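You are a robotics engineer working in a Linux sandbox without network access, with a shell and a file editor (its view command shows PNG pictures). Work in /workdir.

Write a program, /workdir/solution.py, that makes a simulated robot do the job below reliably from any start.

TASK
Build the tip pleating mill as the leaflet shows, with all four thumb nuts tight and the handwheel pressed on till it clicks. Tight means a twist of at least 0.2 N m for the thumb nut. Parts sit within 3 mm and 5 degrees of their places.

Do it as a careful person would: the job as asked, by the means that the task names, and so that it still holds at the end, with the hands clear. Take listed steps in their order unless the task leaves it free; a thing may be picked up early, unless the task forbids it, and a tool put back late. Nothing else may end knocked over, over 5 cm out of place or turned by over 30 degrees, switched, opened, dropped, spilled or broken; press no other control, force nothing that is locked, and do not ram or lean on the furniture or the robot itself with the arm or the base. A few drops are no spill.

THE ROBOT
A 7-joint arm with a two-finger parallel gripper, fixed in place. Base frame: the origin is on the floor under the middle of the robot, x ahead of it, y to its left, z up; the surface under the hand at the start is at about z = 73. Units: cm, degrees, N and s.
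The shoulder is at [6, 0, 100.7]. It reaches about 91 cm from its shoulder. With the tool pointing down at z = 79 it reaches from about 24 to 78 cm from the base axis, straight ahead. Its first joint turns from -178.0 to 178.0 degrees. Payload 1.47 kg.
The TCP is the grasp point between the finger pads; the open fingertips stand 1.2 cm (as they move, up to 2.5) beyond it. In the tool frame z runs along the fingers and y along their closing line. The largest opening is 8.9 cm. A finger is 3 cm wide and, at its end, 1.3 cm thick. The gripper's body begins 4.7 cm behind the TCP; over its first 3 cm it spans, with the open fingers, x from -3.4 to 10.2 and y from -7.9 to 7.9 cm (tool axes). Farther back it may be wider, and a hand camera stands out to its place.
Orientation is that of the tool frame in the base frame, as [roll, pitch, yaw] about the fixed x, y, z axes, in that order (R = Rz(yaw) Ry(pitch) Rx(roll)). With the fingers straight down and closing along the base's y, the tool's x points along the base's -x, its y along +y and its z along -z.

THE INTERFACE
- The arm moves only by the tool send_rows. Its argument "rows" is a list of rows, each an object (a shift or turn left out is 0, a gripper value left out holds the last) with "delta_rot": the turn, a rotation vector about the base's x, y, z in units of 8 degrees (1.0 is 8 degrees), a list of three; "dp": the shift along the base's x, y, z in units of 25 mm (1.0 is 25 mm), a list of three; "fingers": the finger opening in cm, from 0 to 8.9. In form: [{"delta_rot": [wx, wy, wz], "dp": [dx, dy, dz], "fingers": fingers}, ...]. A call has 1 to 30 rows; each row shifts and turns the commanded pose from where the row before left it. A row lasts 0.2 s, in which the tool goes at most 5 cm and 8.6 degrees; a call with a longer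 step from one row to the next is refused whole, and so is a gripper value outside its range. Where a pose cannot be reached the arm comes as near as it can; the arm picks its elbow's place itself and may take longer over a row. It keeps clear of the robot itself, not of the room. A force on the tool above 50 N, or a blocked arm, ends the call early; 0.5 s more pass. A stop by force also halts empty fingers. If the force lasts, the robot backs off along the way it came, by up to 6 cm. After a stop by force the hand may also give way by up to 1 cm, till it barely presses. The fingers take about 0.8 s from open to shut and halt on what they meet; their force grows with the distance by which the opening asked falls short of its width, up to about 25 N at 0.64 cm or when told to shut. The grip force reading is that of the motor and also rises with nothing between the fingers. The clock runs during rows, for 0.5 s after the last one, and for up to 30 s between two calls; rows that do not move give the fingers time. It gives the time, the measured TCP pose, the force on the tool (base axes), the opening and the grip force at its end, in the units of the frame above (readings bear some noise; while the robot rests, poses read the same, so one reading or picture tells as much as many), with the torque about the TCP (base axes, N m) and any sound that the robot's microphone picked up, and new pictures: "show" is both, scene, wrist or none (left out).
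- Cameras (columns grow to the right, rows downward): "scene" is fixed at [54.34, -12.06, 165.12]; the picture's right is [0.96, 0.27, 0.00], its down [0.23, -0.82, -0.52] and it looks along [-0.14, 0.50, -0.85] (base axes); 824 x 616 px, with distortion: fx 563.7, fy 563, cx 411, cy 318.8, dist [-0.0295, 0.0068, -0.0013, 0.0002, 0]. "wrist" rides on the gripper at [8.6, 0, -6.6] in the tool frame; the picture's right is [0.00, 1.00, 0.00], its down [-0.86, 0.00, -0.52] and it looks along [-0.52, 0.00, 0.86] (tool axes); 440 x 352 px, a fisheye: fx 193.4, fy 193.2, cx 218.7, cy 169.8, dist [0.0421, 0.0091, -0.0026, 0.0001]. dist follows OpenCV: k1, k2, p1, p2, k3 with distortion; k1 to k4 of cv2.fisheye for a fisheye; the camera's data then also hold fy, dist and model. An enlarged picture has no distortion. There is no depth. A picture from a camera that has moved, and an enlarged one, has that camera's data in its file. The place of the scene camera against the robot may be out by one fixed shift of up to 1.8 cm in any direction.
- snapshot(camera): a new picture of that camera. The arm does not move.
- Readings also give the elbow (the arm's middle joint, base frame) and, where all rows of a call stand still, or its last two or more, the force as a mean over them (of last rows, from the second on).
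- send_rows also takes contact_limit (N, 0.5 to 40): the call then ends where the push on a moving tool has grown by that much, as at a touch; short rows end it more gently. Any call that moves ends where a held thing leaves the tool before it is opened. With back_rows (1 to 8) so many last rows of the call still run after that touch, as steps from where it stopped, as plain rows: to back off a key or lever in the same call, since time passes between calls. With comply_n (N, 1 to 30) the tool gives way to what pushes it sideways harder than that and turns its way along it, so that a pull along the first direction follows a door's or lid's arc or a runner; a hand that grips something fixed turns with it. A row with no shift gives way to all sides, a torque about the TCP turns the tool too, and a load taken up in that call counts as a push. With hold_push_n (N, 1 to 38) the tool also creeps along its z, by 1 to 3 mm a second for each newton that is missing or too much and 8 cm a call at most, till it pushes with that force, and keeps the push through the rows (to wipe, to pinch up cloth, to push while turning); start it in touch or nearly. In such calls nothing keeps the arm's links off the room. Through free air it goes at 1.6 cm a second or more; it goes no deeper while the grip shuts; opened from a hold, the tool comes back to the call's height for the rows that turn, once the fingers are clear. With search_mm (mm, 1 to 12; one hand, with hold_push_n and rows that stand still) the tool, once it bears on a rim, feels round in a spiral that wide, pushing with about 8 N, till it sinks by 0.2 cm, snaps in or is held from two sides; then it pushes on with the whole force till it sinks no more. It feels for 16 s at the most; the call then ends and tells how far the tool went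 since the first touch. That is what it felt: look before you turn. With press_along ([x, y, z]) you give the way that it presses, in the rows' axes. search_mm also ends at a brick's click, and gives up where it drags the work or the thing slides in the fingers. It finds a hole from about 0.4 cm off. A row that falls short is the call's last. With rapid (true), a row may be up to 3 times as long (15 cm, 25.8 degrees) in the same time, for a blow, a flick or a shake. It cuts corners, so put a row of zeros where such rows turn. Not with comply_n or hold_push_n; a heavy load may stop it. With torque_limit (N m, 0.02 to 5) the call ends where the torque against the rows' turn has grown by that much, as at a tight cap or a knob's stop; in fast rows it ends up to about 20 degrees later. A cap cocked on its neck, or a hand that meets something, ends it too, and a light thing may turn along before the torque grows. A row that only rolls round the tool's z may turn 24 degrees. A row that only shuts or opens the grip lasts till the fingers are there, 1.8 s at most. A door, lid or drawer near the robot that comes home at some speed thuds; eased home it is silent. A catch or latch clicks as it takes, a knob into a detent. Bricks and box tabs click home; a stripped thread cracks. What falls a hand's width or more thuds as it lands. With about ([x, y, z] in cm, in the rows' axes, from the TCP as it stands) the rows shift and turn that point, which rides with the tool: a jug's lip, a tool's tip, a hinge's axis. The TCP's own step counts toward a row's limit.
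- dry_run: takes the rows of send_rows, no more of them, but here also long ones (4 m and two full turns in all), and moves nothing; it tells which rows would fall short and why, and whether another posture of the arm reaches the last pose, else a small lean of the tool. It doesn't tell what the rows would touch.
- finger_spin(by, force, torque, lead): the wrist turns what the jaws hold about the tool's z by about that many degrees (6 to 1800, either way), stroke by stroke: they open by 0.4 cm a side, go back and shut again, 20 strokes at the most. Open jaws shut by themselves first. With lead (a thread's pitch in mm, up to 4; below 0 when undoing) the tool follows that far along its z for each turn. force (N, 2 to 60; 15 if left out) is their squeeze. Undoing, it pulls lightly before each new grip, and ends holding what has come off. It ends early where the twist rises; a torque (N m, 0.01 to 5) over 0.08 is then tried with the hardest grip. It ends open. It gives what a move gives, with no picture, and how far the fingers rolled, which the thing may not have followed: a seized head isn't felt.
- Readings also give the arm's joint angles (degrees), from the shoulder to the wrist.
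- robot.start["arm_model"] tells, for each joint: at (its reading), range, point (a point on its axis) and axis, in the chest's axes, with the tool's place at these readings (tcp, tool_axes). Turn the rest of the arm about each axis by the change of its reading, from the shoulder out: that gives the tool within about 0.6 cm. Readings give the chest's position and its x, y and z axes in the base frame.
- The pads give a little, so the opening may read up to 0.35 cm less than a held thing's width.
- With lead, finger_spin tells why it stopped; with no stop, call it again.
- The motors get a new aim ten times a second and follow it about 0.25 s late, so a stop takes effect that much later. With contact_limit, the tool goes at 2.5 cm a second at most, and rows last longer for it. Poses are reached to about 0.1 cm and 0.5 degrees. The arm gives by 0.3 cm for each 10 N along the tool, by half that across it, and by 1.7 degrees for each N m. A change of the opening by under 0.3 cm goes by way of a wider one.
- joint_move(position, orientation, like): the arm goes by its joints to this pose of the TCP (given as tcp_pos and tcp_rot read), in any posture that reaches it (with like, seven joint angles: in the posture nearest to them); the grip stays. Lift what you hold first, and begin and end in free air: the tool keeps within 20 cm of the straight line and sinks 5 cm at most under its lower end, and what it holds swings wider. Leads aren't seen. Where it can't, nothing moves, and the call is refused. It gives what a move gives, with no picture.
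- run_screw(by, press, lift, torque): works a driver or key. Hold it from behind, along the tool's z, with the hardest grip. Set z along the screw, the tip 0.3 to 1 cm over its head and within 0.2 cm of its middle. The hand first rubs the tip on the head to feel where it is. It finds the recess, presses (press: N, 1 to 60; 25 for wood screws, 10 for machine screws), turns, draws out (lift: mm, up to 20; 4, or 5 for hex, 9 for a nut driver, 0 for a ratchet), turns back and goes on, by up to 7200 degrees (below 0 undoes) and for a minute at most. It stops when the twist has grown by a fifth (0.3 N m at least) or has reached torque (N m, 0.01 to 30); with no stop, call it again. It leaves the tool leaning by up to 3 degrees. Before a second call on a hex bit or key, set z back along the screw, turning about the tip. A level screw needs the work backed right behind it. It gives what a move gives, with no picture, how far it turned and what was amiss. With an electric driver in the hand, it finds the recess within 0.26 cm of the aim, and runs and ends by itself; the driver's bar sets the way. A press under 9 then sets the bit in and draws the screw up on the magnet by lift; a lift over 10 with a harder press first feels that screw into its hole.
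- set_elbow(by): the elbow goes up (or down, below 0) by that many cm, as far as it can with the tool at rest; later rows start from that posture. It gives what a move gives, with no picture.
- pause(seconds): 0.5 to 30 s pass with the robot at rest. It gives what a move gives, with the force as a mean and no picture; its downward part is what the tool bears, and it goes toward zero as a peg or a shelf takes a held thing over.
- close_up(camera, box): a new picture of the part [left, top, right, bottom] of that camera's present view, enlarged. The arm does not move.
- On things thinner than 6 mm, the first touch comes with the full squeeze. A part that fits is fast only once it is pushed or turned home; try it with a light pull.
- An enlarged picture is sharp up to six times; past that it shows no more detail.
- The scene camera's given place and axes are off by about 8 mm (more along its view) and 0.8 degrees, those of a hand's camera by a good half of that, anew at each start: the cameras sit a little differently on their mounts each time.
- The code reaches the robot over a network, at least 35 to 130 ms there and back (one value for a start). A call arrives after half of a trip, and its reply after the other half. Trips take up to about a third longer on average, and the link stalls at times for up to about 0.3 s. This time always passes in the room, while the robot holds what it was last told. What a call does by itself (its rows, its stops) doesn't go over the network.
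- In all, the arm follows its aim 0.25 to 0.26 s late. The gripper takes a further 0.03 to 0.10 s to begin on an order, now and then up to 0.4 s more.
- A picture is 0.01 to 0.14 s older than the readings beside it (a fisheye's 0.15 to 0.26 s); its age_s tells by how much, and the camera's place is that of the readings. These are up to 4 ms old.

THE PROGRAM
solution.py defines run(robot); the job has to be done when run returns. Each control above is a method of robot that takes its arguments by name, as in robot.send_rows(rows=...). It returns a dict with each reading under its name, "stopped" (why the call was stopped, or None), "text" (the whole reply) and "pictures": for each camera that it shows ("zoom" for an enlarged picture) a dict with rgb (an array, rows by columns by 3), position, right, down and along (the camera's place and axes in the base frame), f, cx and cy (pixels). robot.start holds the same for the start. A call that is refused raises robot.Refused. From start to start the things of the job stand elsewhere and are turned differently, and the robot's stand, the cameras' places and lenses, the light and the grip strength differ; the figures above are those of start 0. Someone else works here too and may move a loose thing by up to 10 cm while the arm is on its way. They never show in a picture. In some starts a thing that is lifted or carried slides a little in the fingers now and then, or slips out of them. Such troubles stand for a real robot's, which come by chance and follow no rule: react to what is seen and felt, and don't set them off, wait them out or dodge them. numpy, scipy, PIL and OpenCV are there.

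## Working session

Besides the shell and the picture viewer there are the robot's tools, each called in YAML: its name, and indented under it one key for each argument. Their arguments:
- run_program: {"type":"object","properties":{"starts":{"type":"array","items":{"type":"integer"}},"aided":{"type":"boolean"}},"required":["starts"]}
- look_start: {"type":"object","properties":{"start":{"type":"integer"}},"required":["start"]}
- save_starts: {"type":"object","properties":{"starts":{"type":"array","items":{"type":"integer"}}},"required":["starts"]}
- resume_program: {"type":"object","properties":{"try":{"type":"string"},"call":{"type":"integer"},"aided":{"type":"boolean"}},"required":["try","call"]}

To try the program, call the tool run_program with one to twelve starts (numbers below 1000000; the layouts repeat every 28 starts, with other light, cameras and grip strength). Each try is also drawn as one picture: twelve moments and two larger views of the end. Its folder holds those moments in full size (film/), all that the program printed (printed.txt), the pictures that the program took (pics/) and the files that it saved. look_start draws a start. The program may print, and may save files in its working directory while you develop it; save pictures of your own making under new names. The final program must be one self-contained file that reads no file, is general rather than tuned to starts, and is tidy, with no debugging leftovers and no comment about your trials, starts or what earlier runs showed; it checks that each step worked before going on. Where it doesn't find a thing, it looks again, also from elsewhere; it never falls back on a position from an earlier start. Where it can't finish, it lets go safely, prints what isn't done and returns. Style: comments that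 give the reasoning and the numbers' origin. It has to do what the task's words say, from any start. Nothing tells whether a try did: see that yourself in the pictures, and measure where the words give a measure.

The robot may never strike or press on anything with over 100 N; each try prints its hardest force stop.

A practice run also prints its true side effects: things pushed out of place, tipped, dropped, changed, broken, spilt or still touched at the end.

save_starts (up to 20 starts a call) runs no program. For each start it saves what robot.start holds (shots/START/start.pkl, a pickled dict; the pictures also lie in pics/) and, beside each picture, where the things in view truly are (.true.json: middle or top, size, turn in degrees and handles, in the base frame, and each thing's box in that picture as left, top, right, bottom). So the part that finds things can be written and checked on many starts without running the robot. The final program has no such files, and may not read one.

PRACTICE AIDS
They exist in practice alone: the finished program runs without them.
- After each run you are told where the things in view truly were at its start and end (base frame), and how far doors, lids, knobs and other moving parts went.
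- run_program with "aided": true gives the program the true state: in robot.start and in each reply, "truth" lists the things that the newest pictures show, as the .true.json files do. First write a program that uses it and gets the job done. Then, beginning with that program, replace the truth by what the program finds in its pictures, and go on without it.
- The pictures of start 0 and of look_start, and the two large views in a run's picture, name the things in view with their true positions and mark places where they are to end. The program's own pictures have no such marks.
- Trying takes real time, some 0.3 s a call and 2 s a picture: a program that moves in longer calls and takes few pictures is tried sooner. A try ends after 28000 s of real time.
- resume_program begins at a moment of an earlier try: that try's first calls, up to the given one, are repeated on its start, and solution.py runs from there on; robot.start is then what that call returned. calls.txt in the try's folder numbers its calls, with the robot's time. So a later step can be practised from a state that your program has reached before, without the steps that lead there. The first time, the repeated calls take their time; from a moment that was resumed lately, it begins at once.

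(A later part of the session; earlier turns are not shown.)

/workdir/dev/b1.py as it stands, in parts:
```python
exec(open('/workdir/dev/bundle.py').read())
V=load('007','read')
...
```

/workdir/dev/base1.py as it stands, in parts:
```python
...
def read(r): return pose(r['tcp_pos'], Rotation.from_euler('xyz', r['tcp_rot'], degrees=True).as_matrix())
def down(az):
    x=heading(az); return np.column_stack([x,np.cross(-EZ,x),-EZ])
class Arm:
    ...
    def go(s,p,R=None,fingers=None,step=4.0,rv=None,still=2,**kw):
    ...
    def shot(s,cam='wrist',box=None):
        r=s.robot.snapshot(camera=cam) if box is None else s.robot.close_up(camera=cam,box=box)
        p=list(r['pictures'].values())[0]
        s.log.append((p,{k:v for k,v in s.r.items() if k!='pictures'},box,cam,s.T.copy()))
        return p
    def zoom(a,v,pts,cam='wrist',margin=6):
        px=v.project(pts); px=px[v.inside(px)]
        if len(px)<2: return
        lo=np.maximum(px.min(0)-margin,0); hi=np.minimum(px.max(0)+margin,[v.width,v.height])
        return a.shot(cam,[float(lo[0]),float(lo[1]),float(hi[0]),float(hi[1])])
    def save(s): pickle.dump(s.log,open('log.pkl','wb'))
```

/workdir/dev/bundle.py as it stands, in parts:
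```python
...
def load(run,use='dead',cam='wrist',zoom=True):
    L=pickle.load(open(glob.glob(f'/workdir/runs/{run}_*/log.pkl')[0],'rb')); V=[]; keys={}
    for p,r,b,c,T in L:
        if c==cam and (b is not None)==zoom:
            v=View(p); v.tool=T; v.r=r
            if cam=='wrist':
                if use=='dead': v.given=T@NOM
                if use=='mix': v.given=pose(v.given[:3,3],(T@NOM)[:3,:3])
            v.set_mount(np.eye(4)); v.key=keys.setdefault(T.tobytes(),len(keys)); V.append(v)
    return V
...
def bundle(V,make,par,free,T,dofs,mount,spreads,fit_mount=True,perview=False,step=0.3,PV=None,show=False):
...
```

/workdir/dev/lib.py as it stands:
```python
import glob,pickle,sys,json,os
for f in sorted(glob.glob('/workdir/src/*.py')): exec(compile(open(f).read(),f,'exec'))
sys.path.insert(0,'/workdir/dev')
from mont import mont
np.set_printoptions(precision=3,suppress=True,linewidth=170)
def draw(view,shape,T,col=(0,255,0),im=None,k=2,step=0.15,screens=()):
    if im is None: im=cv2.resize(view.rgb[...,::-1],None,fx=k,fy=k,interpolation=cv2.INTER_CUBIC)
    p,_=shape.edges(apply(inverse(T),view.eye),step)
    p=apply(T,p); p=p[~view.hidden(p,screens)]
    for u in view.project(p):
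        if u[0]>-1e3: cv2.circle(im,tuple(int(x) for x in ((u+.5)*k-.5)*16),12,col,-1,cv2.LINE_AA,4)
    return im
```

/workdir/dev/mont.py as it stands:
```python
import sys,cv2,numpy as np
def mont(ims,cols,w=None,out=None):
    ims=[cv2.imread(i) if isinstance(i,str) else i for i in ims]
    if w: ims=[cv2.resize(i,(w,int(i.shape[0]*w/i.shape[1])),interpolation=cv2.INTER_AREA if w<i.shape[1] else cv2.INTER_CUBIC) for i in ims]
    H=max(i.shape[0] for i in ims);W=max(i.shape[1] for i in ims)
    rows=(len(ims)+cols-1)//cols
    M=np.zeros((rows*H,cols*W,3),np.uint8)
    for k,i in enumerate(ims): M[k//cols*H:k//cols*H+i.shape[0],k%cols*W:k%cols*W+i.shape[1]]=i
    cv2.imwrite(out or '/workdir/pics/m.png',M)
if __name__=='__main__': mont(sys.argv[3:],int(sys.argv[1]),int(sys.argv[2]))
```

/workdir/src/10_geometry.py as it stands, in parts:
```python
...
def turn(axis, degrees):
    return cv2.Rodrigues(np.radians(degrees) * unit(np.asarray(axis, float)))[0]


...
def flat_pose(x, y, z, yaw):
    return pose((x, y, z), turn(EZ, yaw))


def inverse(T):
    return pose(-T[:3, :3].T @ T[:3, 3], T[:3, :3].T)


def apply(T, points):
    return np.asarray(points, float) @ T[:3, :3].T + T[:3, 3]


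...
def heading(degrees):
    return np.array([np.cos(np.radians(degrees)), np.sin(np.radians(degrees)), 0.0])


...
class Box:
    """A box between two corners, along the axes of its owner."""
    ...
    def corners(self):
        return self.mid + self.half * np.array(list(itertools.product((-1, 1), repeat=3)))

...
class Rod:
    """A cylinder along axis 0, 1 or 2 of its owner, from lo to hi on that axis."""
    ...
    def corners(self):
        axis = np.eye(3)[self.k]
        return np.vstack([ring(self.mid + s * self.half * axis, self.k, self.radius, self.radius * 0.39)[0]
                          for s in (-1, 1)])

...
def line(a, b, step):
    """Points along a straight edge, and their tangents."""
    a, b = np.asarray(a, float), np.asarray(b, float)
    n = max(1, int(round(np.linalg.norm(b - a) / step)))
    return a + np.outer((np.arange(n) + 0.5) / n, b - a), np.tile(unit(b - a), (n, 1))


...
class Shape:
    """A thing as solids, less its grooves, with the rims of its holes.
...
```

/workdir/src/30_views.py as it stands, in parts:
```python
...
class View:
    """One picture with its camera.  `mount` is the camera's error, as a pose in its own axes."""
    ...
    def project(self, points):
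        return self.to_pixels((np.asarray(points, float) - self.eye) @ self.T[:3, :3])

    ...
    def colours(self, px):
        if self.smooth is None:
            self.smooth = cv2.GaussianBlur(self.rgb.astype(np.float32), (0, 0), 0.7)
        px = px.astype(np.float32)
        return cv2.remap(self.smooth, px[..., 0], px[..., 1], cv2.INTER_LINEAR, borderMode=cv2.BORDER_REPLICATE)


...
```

```bash
cd /workdir; cat > dev/exp4.py <<'E'
def run(robot):
    a=Arm(robot)
    parts={'white':([25.1,51.5,74.5],4.5),'blue':([34.2,47,74],4.5),'brown':([56.1,51.3,73.7],4.5),'tray':([40.2,61.5,74.5],4.2),'nut':([46.6,19.7,73.7],2),'nut2':([49.7,28.1,73.7],2),'guide':([62.6,16.7,74],5.3),
      'steel':([63.2,33.9,75.3],8.5),'brass':([66.6,39.1,75.3],7),'wheel':([74.3,29.4,76.3],3.5),'rack':([66.8,34.6,73.6],14)}
    def look(names):
        v=View(a.shot())
        for n in names:
            c,r=parts[n]
            a.zoom(v,np.array(c)+Box([-r,-r,-1.5],[r,r,1.5]).corners()*[.85,.85,1],margin=3); a.log[-1]+=(n,)
    a.go([22,48,95],down(150)); look(['white','blue'])
    a.go([26,46,90],down(100)); look(['white','blue'])
    a.go([27,54,90],down(20)); look(['white','blue','tray'])
    a.go([31,57,88],down(-70)); look(['white','blue','tray'])
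    a.go([38,56,90],down(-20)); look(['blue','tray','brown'])
    a.go([42,52,92],down(40)); look(['blue','tray','brown'])
    a.go([52,48,92],down(110)); look(['tray','brown'])
    a.go([52,48,92],down(20)); look(['brown','steel','brass','rack'])
    a.go([60,40,90],down(-45)); look(['brown','steel','brass','wheel','rack'])
    a.go([62,32,88],down(30)); look(['steel','brass','wheel','rack'])
    a.go([66,30,88],down(135)); look(['steel','brass','wheel','rack'])
    a.go([69,25,88],down(-45)); look(['steel','brass','wheel','rack','guide'])
    a.go([65,23,84],down(-90)); look(['steel','wheel','rack','guide'])
    a.go([58,14,86],down(10)); look(['guide','nut'])
    a.go([58,14,84],down(110)); look(['guide','nut','nut2'])
    a.go([47,18,82],down(45)); look(['guide','nut','nut2'])
    a.go([47,22,82],down(-60)); look(['guide','nut','nut2'])
    v=View(robot.start['pictures']['scene'])
    a.go([50,10,100],down(15))
    for az in [15,105]:
      for f in [8.9,5.0,1.8]:
        R=turn([0.962,0.273,0],-50)@down(az)
        a.go([50,10,105],R,fingers=f,still=5)
        a.zoom(v,apply(a.T,Box([-5,-8,-15],[11,8,3]).corners()),'scene',margin=0)
    a.go([50,10,100],down(15))
    for f in [8.9,7,5,3,1.8,0.8,0]:
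        a.go([52,12,80],down(15),fingers=f,still=5)
        r=robot.send_rows(rows=[{'dp':[0,0,-0.08]}]*30,contact_limit=3)
        print('touch',f,r['text'].replace('\n',';')[:330])
        r=robot.pause(seconds=1); print('   ',r['tcp_pos'],r['mean force'])
        a.T=read(r)
    a.save()
E
cat src/10_geometry.py src/30_views.py dev/base1.py dev/exp4.py > solution.py
```

```text
(no output)
```

run_program:
  starts: [0]
  aided: true

```text
start 0: the program ran to its end; ended at 150 s after 123 calls; force stops 0; side effects: none; picture: runs/008_start0/film.png
truly, at the start (base frame, cm): brown bearing block middle [49.5, 57.5, 73.7], turned 106.0 degrees; brown bearing block middle [56.1, 51.3, 73.7], turned -105.0 degrees; white bearing block middle [25.1, 51.5, 74.5], turned 160.0 degrees; white bearing block middle [27.3, 72.7, 74.5], turned 93.0 degrees; blue bearing block middle [36.6, 72.5, 74.0], turned 137.0 degrees; blue bearing block middle [34.2, 47.0, 74.0], turned 177.0 degrees; steel roller middle [63.2, 33.9, 75.3], turned 42.0 degrees; brass roller middle [66.6, 39.1, 75.3], turned 42.0 degrees; feed guide middle [62.6, 16.7, 74.0], turned 91.0 degrees; catch tray middle [40.2, 61.5, 74.5], turned -168.0 degrees; handwheel middle [74.3, 29.4, 76.3], turned -138.0 degrees; thumb nut middle [63.2, 5.7, 73.7], turned -123.0 degrees; thumb nut middle [46.6, 19.7, 73.7], turned 138.0 degrees; thumb nut middle [33.2, 30.6, 73.7], turned -10.0 degrees; thumb nut middle [49.7, 28.1, 73.7], turned 35.0 degrees
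truly, at the end (base frame, cm): brown bearing block middle [49.5, 57.5, 73.7], turned 106.0 degrees; brown bearing block middle [56.1, 51.3, 73.7], turned -105.0 degrees; white bearing block middle [25.1, 51.5, 74.5], turned 160.0 degrees; white bearing block middle [27.3, 72.7, 74.5], turned 93.0 degrees; blue bearing block middle [36.6, 72.5, 74.0], turned 137.0 degrees; blue bearing block middle [34.2, 47.0, 74.0], turned 177.0 degrees; steel roller middle [63.2, 33.9, 75.3], turned 42.0 degrees; brass roller middle [66.6, 39.1, 75.3], turned 42.0 degrees; feed guide middle [62.6, 16.7, 74.0], turned 91.0 degrees; catch tray middle [40.2, 61.5, 74.5], turned -168.0 degrees; handwheel middle [74.3, 29.4, 76.3], turned -138.0 degrees; thumb nut middle [63.2, 5.7, 73.7], turned -123.0 degrees; thumb nut middle [46.6, 19.7, 73.7], turned 138.0 degrees; thumb nut middle [33.2, 30.6, 73.7], turned -10.0 degrees; thumb nut middle [49.7, 28.1, 73.7], turned 35.0 degrees; roller board middle [66.8, 34.6, 73.6], turned -48.0 degrees
8, 11.5, 37.5, -8.8] None 4.99 [-0.4, -0.5, 0.0] 106.1
touch 5 time: 111.7;tcp_pos: [52.01, 11.99, 75.29];tcp_rot: [180.0, 0.1, 15.0];contact_force: [0.4, 0.2, 1.1];ft_torque: [0.01, 0.0, -0.02];opening: 4.99;finger_force: 0.3;joint angles: [35.7, 24.2, -20.5, 126.9, 16.0, 31.3, -11.8];elbow: [20.47, 8.11, 125.5];joints allow a turn about the tool's z of: [220.0, -220.0];chest position: [-0
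    [52.01, 11.99, 75.29] [-0.25, 0.26, 0.13]
go [52 12 80] err [-0.05 -0.02  0.02] [ 0.36  0.2  -0.  ] [37.1, 17.4, -22.8, 126.8, 11.6, 37.7, -9.0] None 2.99 [-0.3, -0.3, -0.2] 115.3
touch 3 time: 120.8;tcp_pos: [51.94, 11.96, 75.51];tcp_rot: [-179.6, 0.1, 15.0];contact_force: [0.4, 0.0, 0.5];ft_torque: [-0.03, -0.02, 0.01];opening: 2.99;finger_force: 0.1;joint angles: [34.8, 23.6, -19.7, 127.1, 15.8, 31.5, -11.9];elbow: [20.14, 7.91, 125.53];joints allow a turn about the tool's z of: [220.0, -220.0];chest position:
    [51.96, 11.97, 75.51] [-0.18, -0.21, 0.19]
go [52 12 80] err [ 0.04  0.   -0.01] [0. 0. 0.] [36.8, 17.5, -22.3, 126.7, 10.7, 37.5, -8.1] None 1.8 [-0.4, 0.0, 0.2] 124.3
touch 1.8 time: 129.8;tcp_pos: [51.98, 11.98, 75.54];tcp_rot: [-180.0, 0.0, 15.0];contact_force: [0.8, 0.3, 1.3];ft_torque: [0.02, -0.03, -0.03];opening: 1.8;finger_force: 0.1;joint angles: [34.5, 23.6, -19.3, 127.1, 14.7, 31.4, -11.0];elbow: [20.27, 7.91, 125.69];joints allow a turn about the tool's z of: [220.0, -220.0];chest position: 
    [51.99, 11.98, 75.54] [0.02, 0.16, 0.27]
go [52 12 80] err [ 0.04  0.03 -0.06] [0. 0. 0.] [36.2, 17.5, -21.6, 126.7, 10.4, 37.5, -7.8] None 0.79 [0.2, 0.4, 0.5] 133.4
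touch 0.8 time: 138.9;tcp_pos: [52.01, 12.01, 75.51];tcp_rot: [-180.0, 0.0, 15.0];contact_force: [-0.8, -0.4, -0.2];ft_torque: [0.05, -0.02, 0.0];opening: 0.79;finger_force: 0.0;joint angles: [34.0, 23.6, -18.7, 127.1, 14.3, 31.3, -10.6];elbow: [20.52, 7.41, 125.57];joints allow a turn about the tool's z of: [220.0, -220.0];chest position
    [52.01, 12.01, 75.51] [-0.38, -0.2, 0.54]
go [52 12 80] err [ 0.   -0.01 -0.09] [0. 0. 0.] [35.5, 17.4, -21.0, 126.8, 10.1, 37.3, -7.7] None 0.01 [0.4, -0.2, 0.3] 142.5
touch 0 time: 148.1;tcp_pos: [52.01, 12.03, 75.45];tcp_rot: [-180.0, 0.0, 15.0];contact_force: [0.3, 0.3, -0.1];ft_torque: [-0.03, -0.02, 0.02];opening: 0.01;finger_force: 19.9;joint angles: [33.4, 23.6, -18.1, 127.1, 13.9, 31.1, -10.3];elbow: [20.19, 7.55, 125.47];joints allow a turn about the tool's z of: [220.0, -220.0];chest positio
    [52.01, 12.03, 75.45] [0.07, 0.18, 0.19]
```

```bash
cd /workdir; d=$(ls -d runs/* | tail -1); python3 dev/mont.py 2 800 $(ls $d/pics/*zoom.png | tail -6 | sed -n '1p;3p;4p;6p'); grep -A1 touch $d/printed.txt | cut -c1-200
```

```text
touch 8.9 time: 92.9;tcp_pos: [51.91, 12.1, 74.22];tcp_rot: [179.9, 0.0, 15.0];contact_force: [-0.2, -0.6, 0.8];ft_torque: [0.04, -0.04, 0.01];opening: 8.9;finger_force: 0.0;joint angles: [36.7, 25.9,
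    [51.91, 12.1, 74.22] [0.2, 0.2, 0.34]
--
touch 7 time: 102.5;tcp_pos: [52.04, 11.98, 74.88];tcp_rot: [180.0, 0.0, 15.0];contact_force: [0.5, -0.3, 1.2];ft_torque: [0.0, 0.01, -0.01];opening: 7.01;finger_force: 0.4;joint angles: [36.2, 25.0, 
    [52.03, 11.98, 74.88] [-0.06, 0.05, 0.16]
--
touch 5 time: 111.7;tcp_pos: [52.01, 11.99, 75.29];tcp_rot: [180.0, 0.1, 15.0];contact_force: [0.4, 0.2, 1.1];ft_torque: [0.01, 0.0, -0.02];opening: 4.99;finger_force: 0.3;joint angles: [35.7, 24.2, -
    [52.01, 11.99, 75.29] [-0.25, 0.26, 0.13]
--
touch 3 time: 120.8;tcp_pos: [51.94, 11.96, 75.51];tcp_rot: [-179.6, 0.1, 15.0];contact_force: [0.4, 0.0, 0.5];ft_torque: [-0.03, -0.02, 0.01];opening: 2.99;finger_force: 0.1;joint angles: [34.8, 23.6
    [51.96, 11.97, 75.51] [-0.18, -0.21, 0.19]
--
touch 1.8 time: 129.8;tcp_pos: [51.98, 11.98, 75.54];tcp_rot: [-180.0, 0.0, 15.0];contact_force: [0.8, 0.3, 1.3];ft_torque: [0.02, -0.03, -0.03];opening: 1.8;finger_force: 0.1;joint angles: [34.5, 23.
    [51.99, 11.98, 75.54] [0.02, 0.16, 0.27]
--
touch 0.8 time: 138.9;tcp_pos: [52.01, 12.01, 75.51];tcp_rot: [-180.0, 0.0, 15.0];contact_force: [-0.8, -0.4, -0.2];ft_torque: [0.05, -0.02, 0.0];opening: 0.79;finger_force: 0.0;joint angles: [34.0, 2
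    [52.01, 12.01, 75.51] [-0.38, -0.2, 0.54]
--
touch 0 time: 148.1;tcp_pos: [52.01, 12.03, 75.45];tcp_rot: [-180.0, 0.0, 15.0];contact_force: [0.3, 0.3, -0.1];ft_torque: [-0.03, -0.02, 0.02];opening: 0.01;finger_force: 19.9;joint angles: [33.4, 23
    [52.01, 12.03, 75.45] [0.07, 0.18, 0.19]
```

View /workdir/pics/m.png

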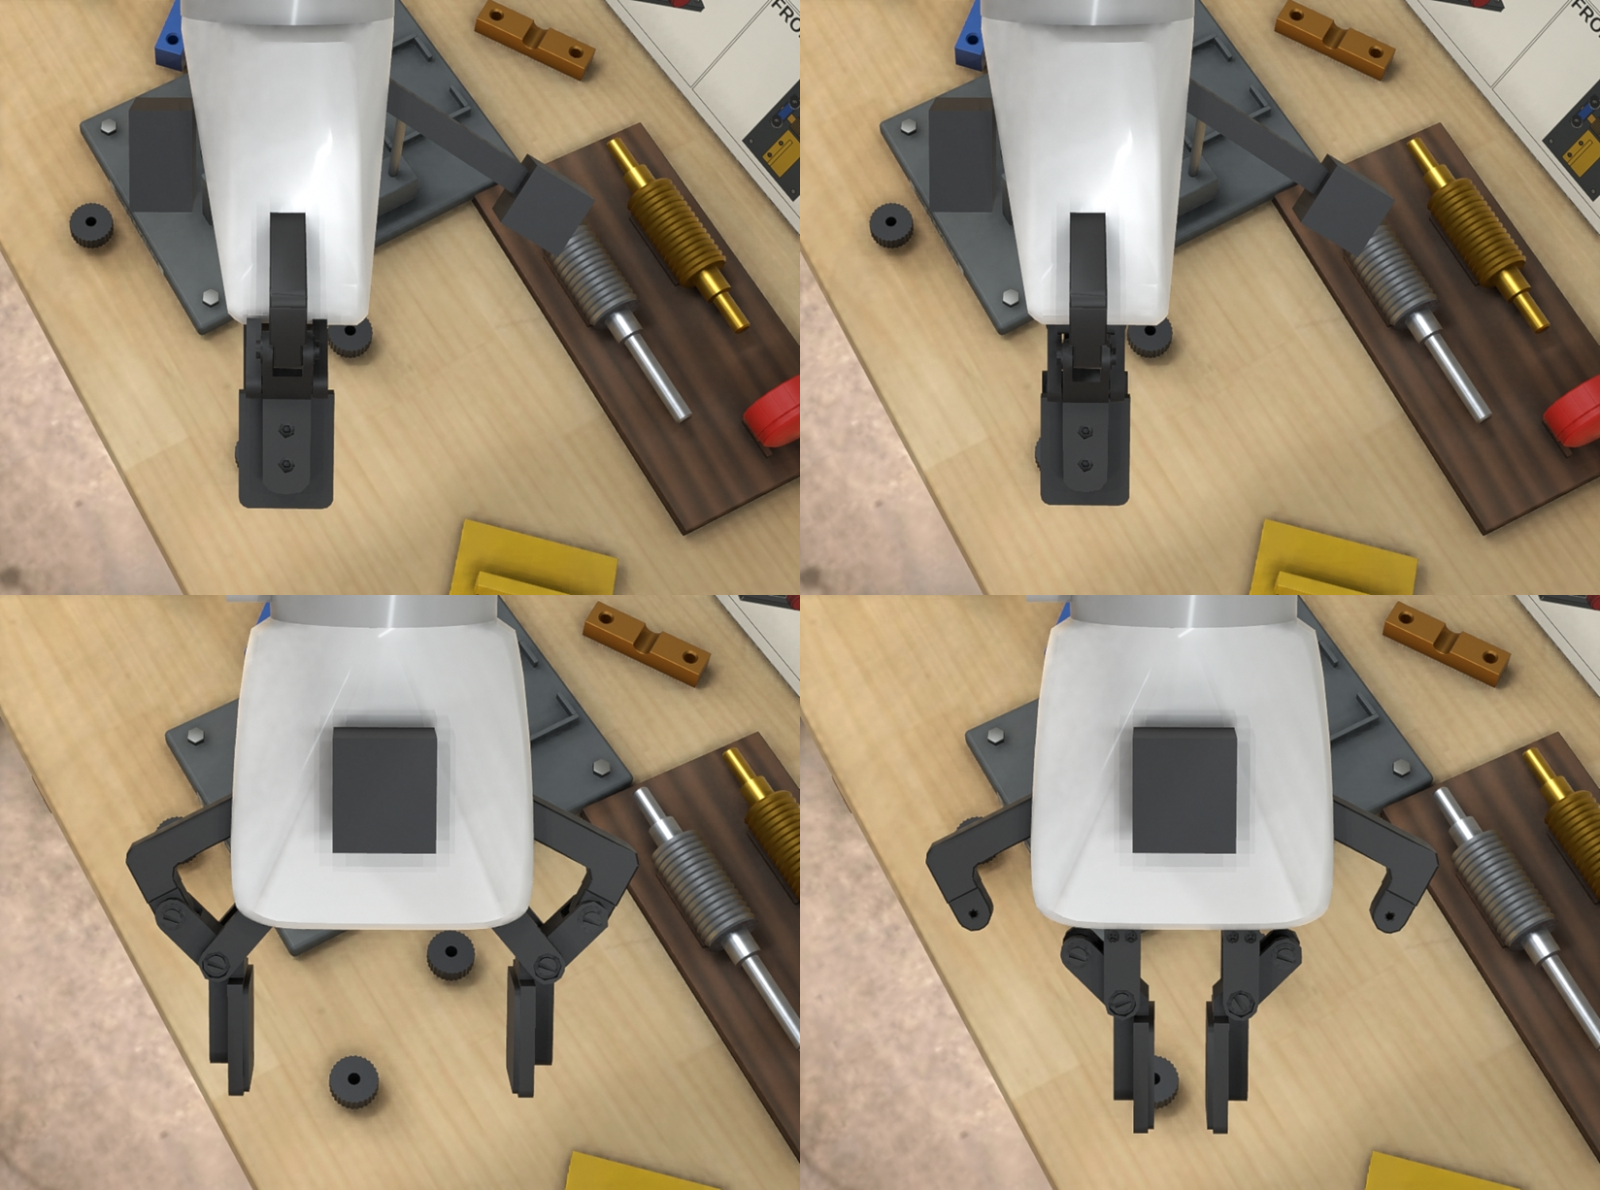

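```bash
cd /workdir; cat > dev/g1.py <<'E'
exec(open('/workdir/dev/bundle.py').read())
V=load('008','read','scene'); ims=[]
for v,ax in [(V[2],0),(V[3],1),(V[5],1)]:
    U,Z=np.meshgrid(np.arange(-9,12,1/28),np.arange(-16,4,1/28))
    P=np.zeros(U.shape+(3,)); P[...,ax]=U; P[...,2]=Z
    px=v.project(apply(v.tool,P)); im=v.colours(px)[...,::-1].astype(np.uint8).copy()
    im=cv2.convertScaleAbs(im,alpha=1.5)
    for u in range(-8,12,2): cv2.line(im,((u+9)*28,0),((u+9)*28,999),(0,0,255) if u==0 else (0,200,0),1); cv2.putText(im,str(u),((u+9)*28,12),0,.5,(255,0,0),1)
    for z in range(-16,4,2): cv2.line(im,(0,(z+16)*28),(999,(z+16)*28),(0,0,255) if z==0 else (0,200,0),1); cv2.putText(im,str(z),(0,(z+16)*28),0,.5,(255,0,0),1)
    ims.append(im)
mont(ims,3)
L=pickle.load(open('/workdir/runs/008_start0/log.pkl','rb'))
D={}
for l in L:
    if len(l)>5: D.setdefault(l[5],[]).append(l[0]['rgb'][...,::-1].copy())
print({k:len(v) for k,v in D.items()})
mont([D['white'][0],D['white'][2],D['brown'][3],D['tray'][2],D['tray'][3],D['nut'][2],D['nut2'][0],D['guide'][2],D['guide'][3],D['wheel'][0],D['wheel'][2],D['wheel'][3],D['steel'][2],D['steel'][3],D['brass'][3]],5,360,'pics/m2.png')
E
python3 dev/g1.py
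```

```text
Traceback (most recent call last):
  File "/workdir/dev/g1.py", line 2, in <module>
    V=load('008','read','scene'); ims=[]
  File "<string>", line 5, in load
ValueError: too many values to unpack (expected 5)
```

View /workdir/pics/m.png

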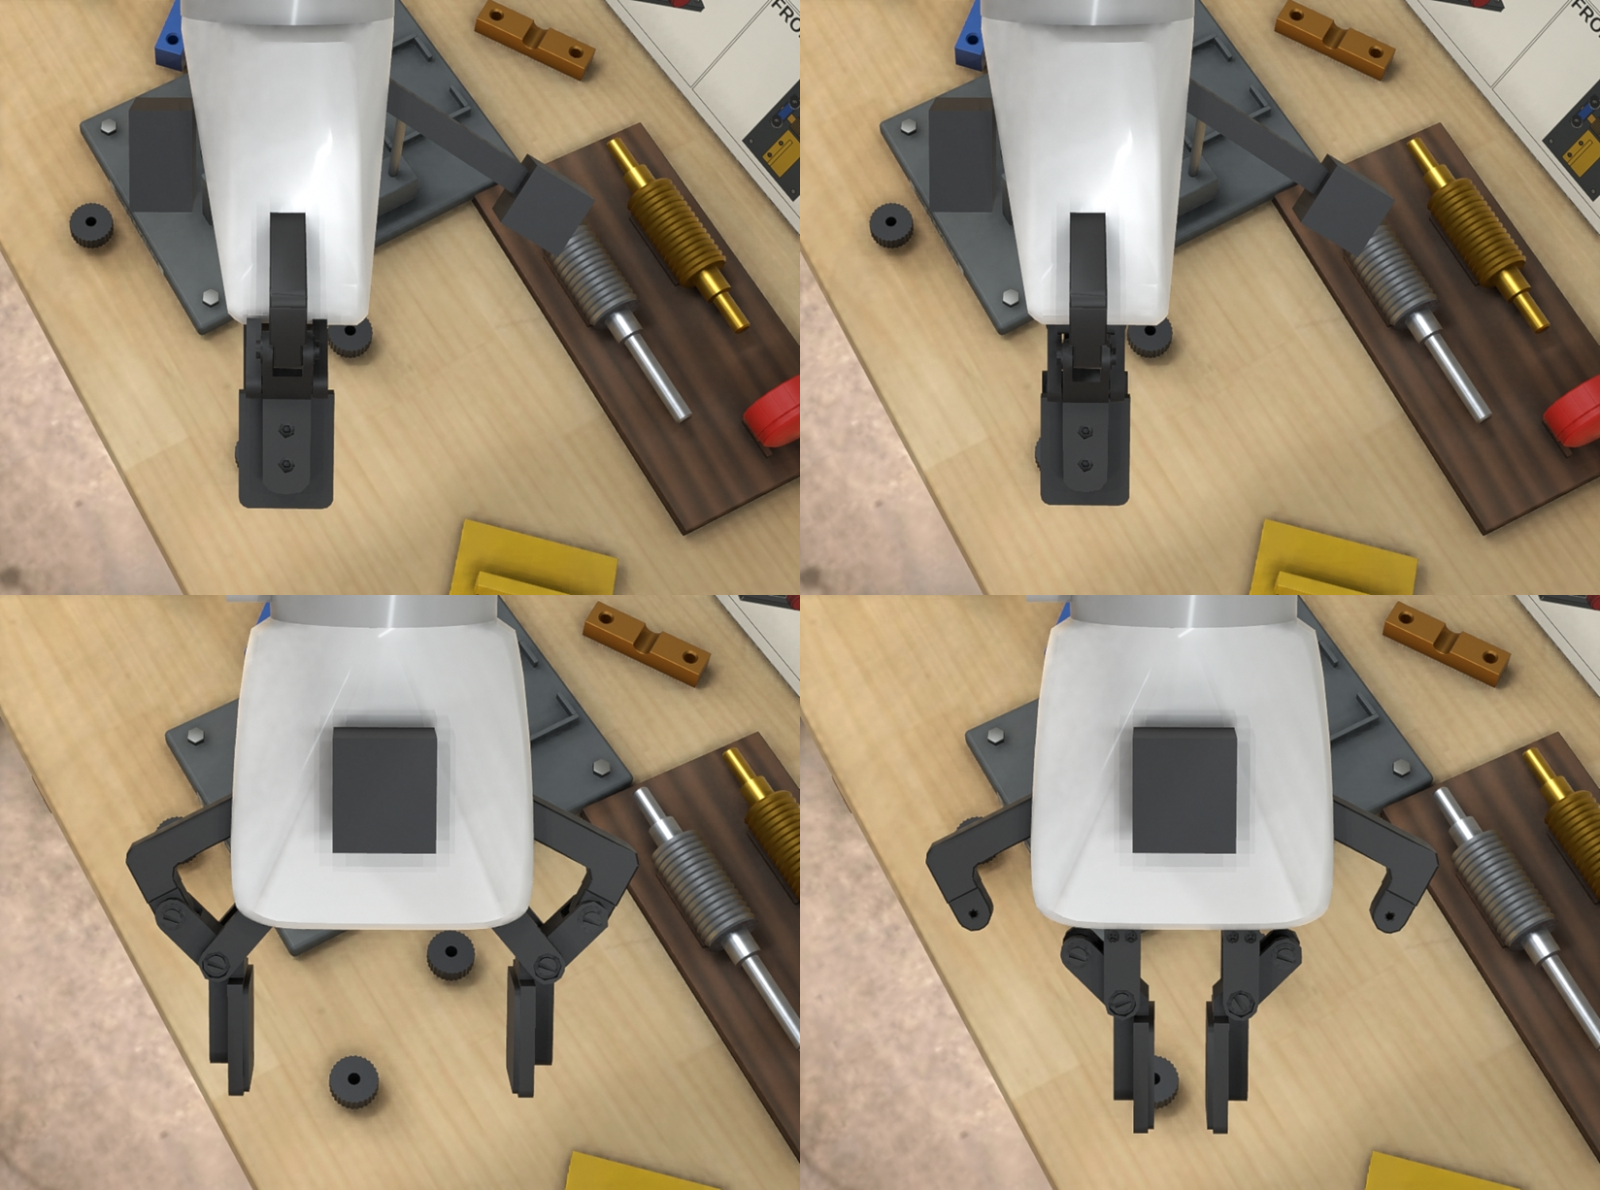

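View /workdir/pics/m2.png

```text
The path /workdir/pics/m2.png does not exist. Please provide a valid path.
```

```bash
cd /workdir; sed -i 's/for p,r,b,c,T in L:/for p,r,b,c,T,*nm in L:/; s/v=View(p); v.tool=T; v.r=r/v=View(p); v.tool=T; v.r=r; v.name=nm[0] if nm else None/' dev/bundle.py; python3 dev/g1.py && python3 -c "
import cv2,numpy as np
a=cv2.imread('pics/m.png');b=cv2.imread('pics/m2.png');b=cv2.resize(b,(a.shape[1],int(b.shape[0]*a.shape[1]/b.shape[1])));cv2.imwrite('pics/m.png',np.vstack([a,b]))"
```

```text
{'white': 4, 'blue': 6, 'tray': 5, 'brown': 5, 'steel': 6, 'brass': 5, 'rack': 6, 'wheel': 5, 'guide': 6, 'nut': 4, 'nut2': 2}
```

View /workdir/pics/m.png

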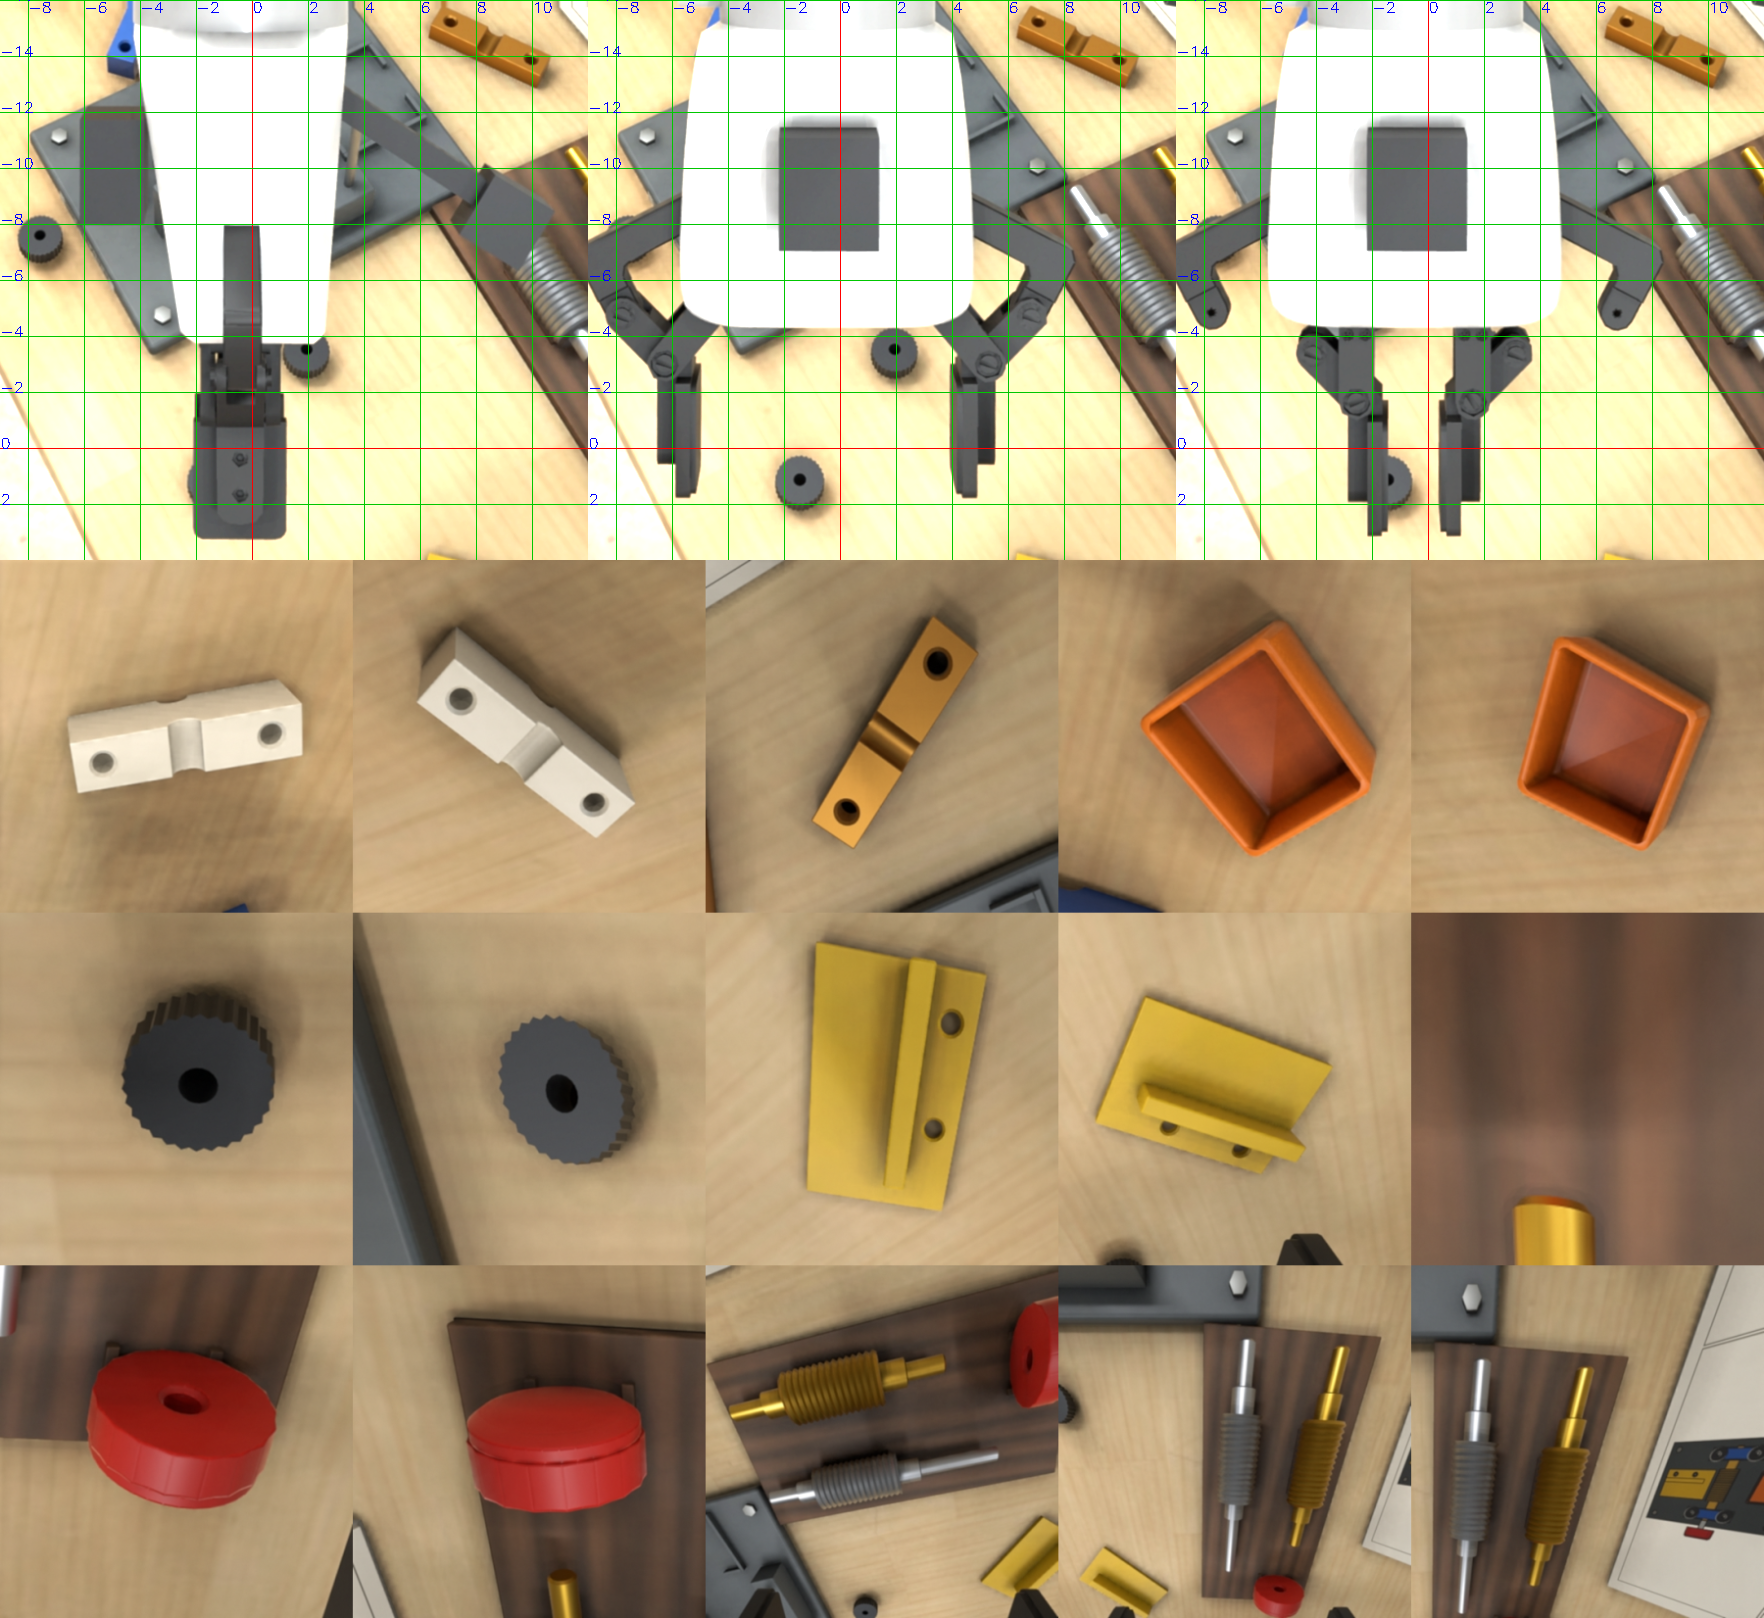

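```bash
cd /workdir; cat > dev/b3.py <<'E'
exec(open('/workdir/dev/bundle.py').read())
_,_,M=pickle.load(open('dev/b2.pkl','rb'))
VV=load('008','read')
def blk(p):
    return Shape([Box([-p['w'],-p['l'],0],[p['w'],p['l'],p['h']])],rims=[((0,s*p['hy'],p['h']),2,1,p['r']) for s in (-1,1)]+[((0,s*p['hy'],p['h']-.15),2,1,p['r2']) for s in (-1,1)],grooves=[Rod(0,(0,p['h']),.55,-1,1)])
def tray(p):
    a,b,h,t=p['a'],p['b'],p['h'],p['t']
    return Shape([Box([-a,-b,0],[a,b,.2])]+[Box([s*a,-b,0],[s*(a-t),b,h]) for s in(-1,1)]+[Box([-a,s*b,0],[a,s*(b-t),h]) for s in(-1,1)])
def nut(p): return Shape([Rod(2,(0,0),p['r'],p['z0'],p['h'])],rims=[((0,0,p['h']),2,1,p['hr'])])
def guide(p): return Shape([Box([-p['a'],-p['b'],0],[p['a'],p['b'],p['t']]),Box([p['x0'],-p['b'],p['t']],[p['x1'],p['y1'],p['h']])],rims=[((p['hx'],y,p['t']),2,1,p['r']) for y in (p['h1'],p['h2'])])
def roller(p): return Shape([Rod(0,(0,0),p['r'],-p['a'],p['a']),Rod(0,(0,0),p['r1'],-p['b'],p['b']),Rod(0,(0,0),p['r2'],-p['c'],p['d'])])
def wheel(p): return Shape([Rod(0,(0,0),p['r'],0,p['a']),Rod(0,(0,0),p['r1'],p['a'],p['b'])],rims=[((0,0,0),0,-1,p['hr'])])
def rack(p): return Shape([Box([-p['a'],-p['b'],0],[p['a'],p['b'],p['h']])])
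B=dict(w=.9,l=3.8,hy=2.8,r=.48,r2=.33)
h=heading(-48)
J=[('white',blk,{**B,'h':3},flat_pose(25.1,51.5,73,160),[0,1,5]),('blue',blk,{**B,'h':2},flat_pose(34.2,47,73,177),[0,1,5]),('brown',blk,{**B,'h':1.5},flat_pose(56.1,51.3,73,-105),[0,1,5]),
('tray',tray,dict(a=2.8,b=2.5,h=3,t=.3),flat_pose(40.2,61.5,73,-168),[0,1,5]),('nut',nut,dict(r=1.28,z0=.3,h=1.5,hr=.32),flat_pose(46.6,19.7,73,0),[0,1]),
('guide',guide,dict(a=2.8,b=4.2,t=.4,x0=-1.1,x1=-.3,y1=3,h=2.1,hx=-1.9,h1=1,h2=-2.6,r=.45),flat_pose(62.6,16.7,73,91),[0,1,5]),
('steel',roller,dict(r=1.45,a=3,r1=.8,b=4.5,r2=.5,c=6.9,d=10),flat_pose(*(np.array([63.2,33.9,75.3])-1.55*h),-48),[0,1,2,5]),
('brass',roller,dict(r=1.45,a=3,r1=.8,b=4.5,r2=.5,c=6.9,d=6.9),flat_pose(66.6,39.1,75.3,-48),[0,1,2,5]),
('wheel',wheel,dict(r=2.5,a=1.5,r1=2.4,b=2.0,hr=.6),flat_pose(*(np.array([74.3,29.4,76.3])-1.05*h),-48),[0,1,2,5]),
('rack',rack,dict(a=11.5,b=6,h=.7),flat_pose(66.8,34.6,73,-48),[0,1,5])]
ims=[];Ts={}
for n,mk,p,T,dofs in J:
    V=[v for v in VV if v.name==n]; print(n,T[:3,3])
    _,T,_=bundle(V,mk,p,[],T,dofs,M,[.2,.1],fit_mount=False,step=.15) if 0 else (0,T,0)
    p,T,_=bundle(V,mk,p,list(p),T,dofs,M,[.15,.1,.06,.04,.03],fit_mount=False,step=.15)
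    ims+=[draw(v,mk(p),T) for v in V[2:4]]; Ts[n]=T
for n in ['steel','brass','wheel']: print(n,(inverse(Ts['rack'])@Ts[n])[:3,3])
mont(ims[0:2]+ims[6:],4,440)
E
python3 dev/b3.py | sed 's/mount.*//'
```

```text
white [25.1 51.5 73. ]
sup 0.602 T [25.076 51.562 73.   ] [  0.      0.    160.194] 
{'w': 0.9, 'l': 3.8, 'hy': 2.8, 'r': 0.35, 'r2': 0.33, 'h': 2.92}
blue [34.2 47.  73. ]
sup 0.509 T [34.186 47.041 73.   ] [  0.      0.    177.495] 
{'w': 0.88, 'l': 3.79, 'hy': 2.79, 'r': 0.34, 'r2': 0.33, 'h': 2.02}
brown [56.1 51.3 73. ]
sup 0.578 T [56.078 51.4   73.   ] [  -0.      -0.    -104.626] 
{'w': 0.88, 'l': 3.78, 'hy': 2.8, 'r': 0.47, 'r2': 0.33, 'h': 1.53}
tray [40.2 61.5 73. ]
sup 0.348 T [40.14 61.55 73.  ] [  -0.      -0.    -168.431] 
{'a': 2.76, 'b': 2.45, 'h': 3.0, 't': 0.24}
nut [46.6 19.7 73. ]
sup 0.481 T [46.555 19.756 73.   ] [0. 0. 0.] 
{'r': 1.27, 'z0': 0.25, 'h': 1.53, 'hr': 0.33}
guide [62.6 16.7 73. ]
sup 0.512 T [62.578 16.792 73.   ] [ 0.    0.   90.93] 
{'a': 2.8, 'b': 4.19, 't': 0.48, 'x0': -1.09, 'x1': -0.32, 'y1': 2.95, 'h': 2.06, 'hx': -1.96, 'h1': 0.99, 'h2': -2.62, 'r': 0.4}
steel [62.163 35.052 75.3  ]
sup 0.485 T [62.14  35.165 75.295] [  0.      0.    -48.176] 
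{'r': 1.51, 'a': 3.02, 'r1': 0.79, 'b': 4.51, 'r2': 0.48, 'c': 6.83, 'd': 9.94}
brass [66.6 39.1 75.3]
sup 0.504 T [66.637 39.175 75.256] [  0.      0.    -48.186] 
{'r': 1.49, 'a': 3.0, 'r1': 0.8, 'b': 4.5, 'r2': 0.49, 'c': 6.84, 'd': 6.8}
wheel [73.597 30.18  76.3  ]
sup 0.397 T [73.564 30.183 76.355] [  0.    0.  -48.5] 
{'r': 2.49, 'a': 1.37, 'r1': 2.41, 'b': 1.76, 'hr': 0.67}
rack [66.8 34.6 73. ]
sup 0.648 T [66.811 34.613 73.   ] [  0.      0.    -48.171] 
{'a': 11.51, 'b': 6.01, 'h': 0.73}
steel [-3.527 -3.113  2.295]
brass [-3.515  2.913  2.256]
wheel [7.805 2.078 3.355]
```

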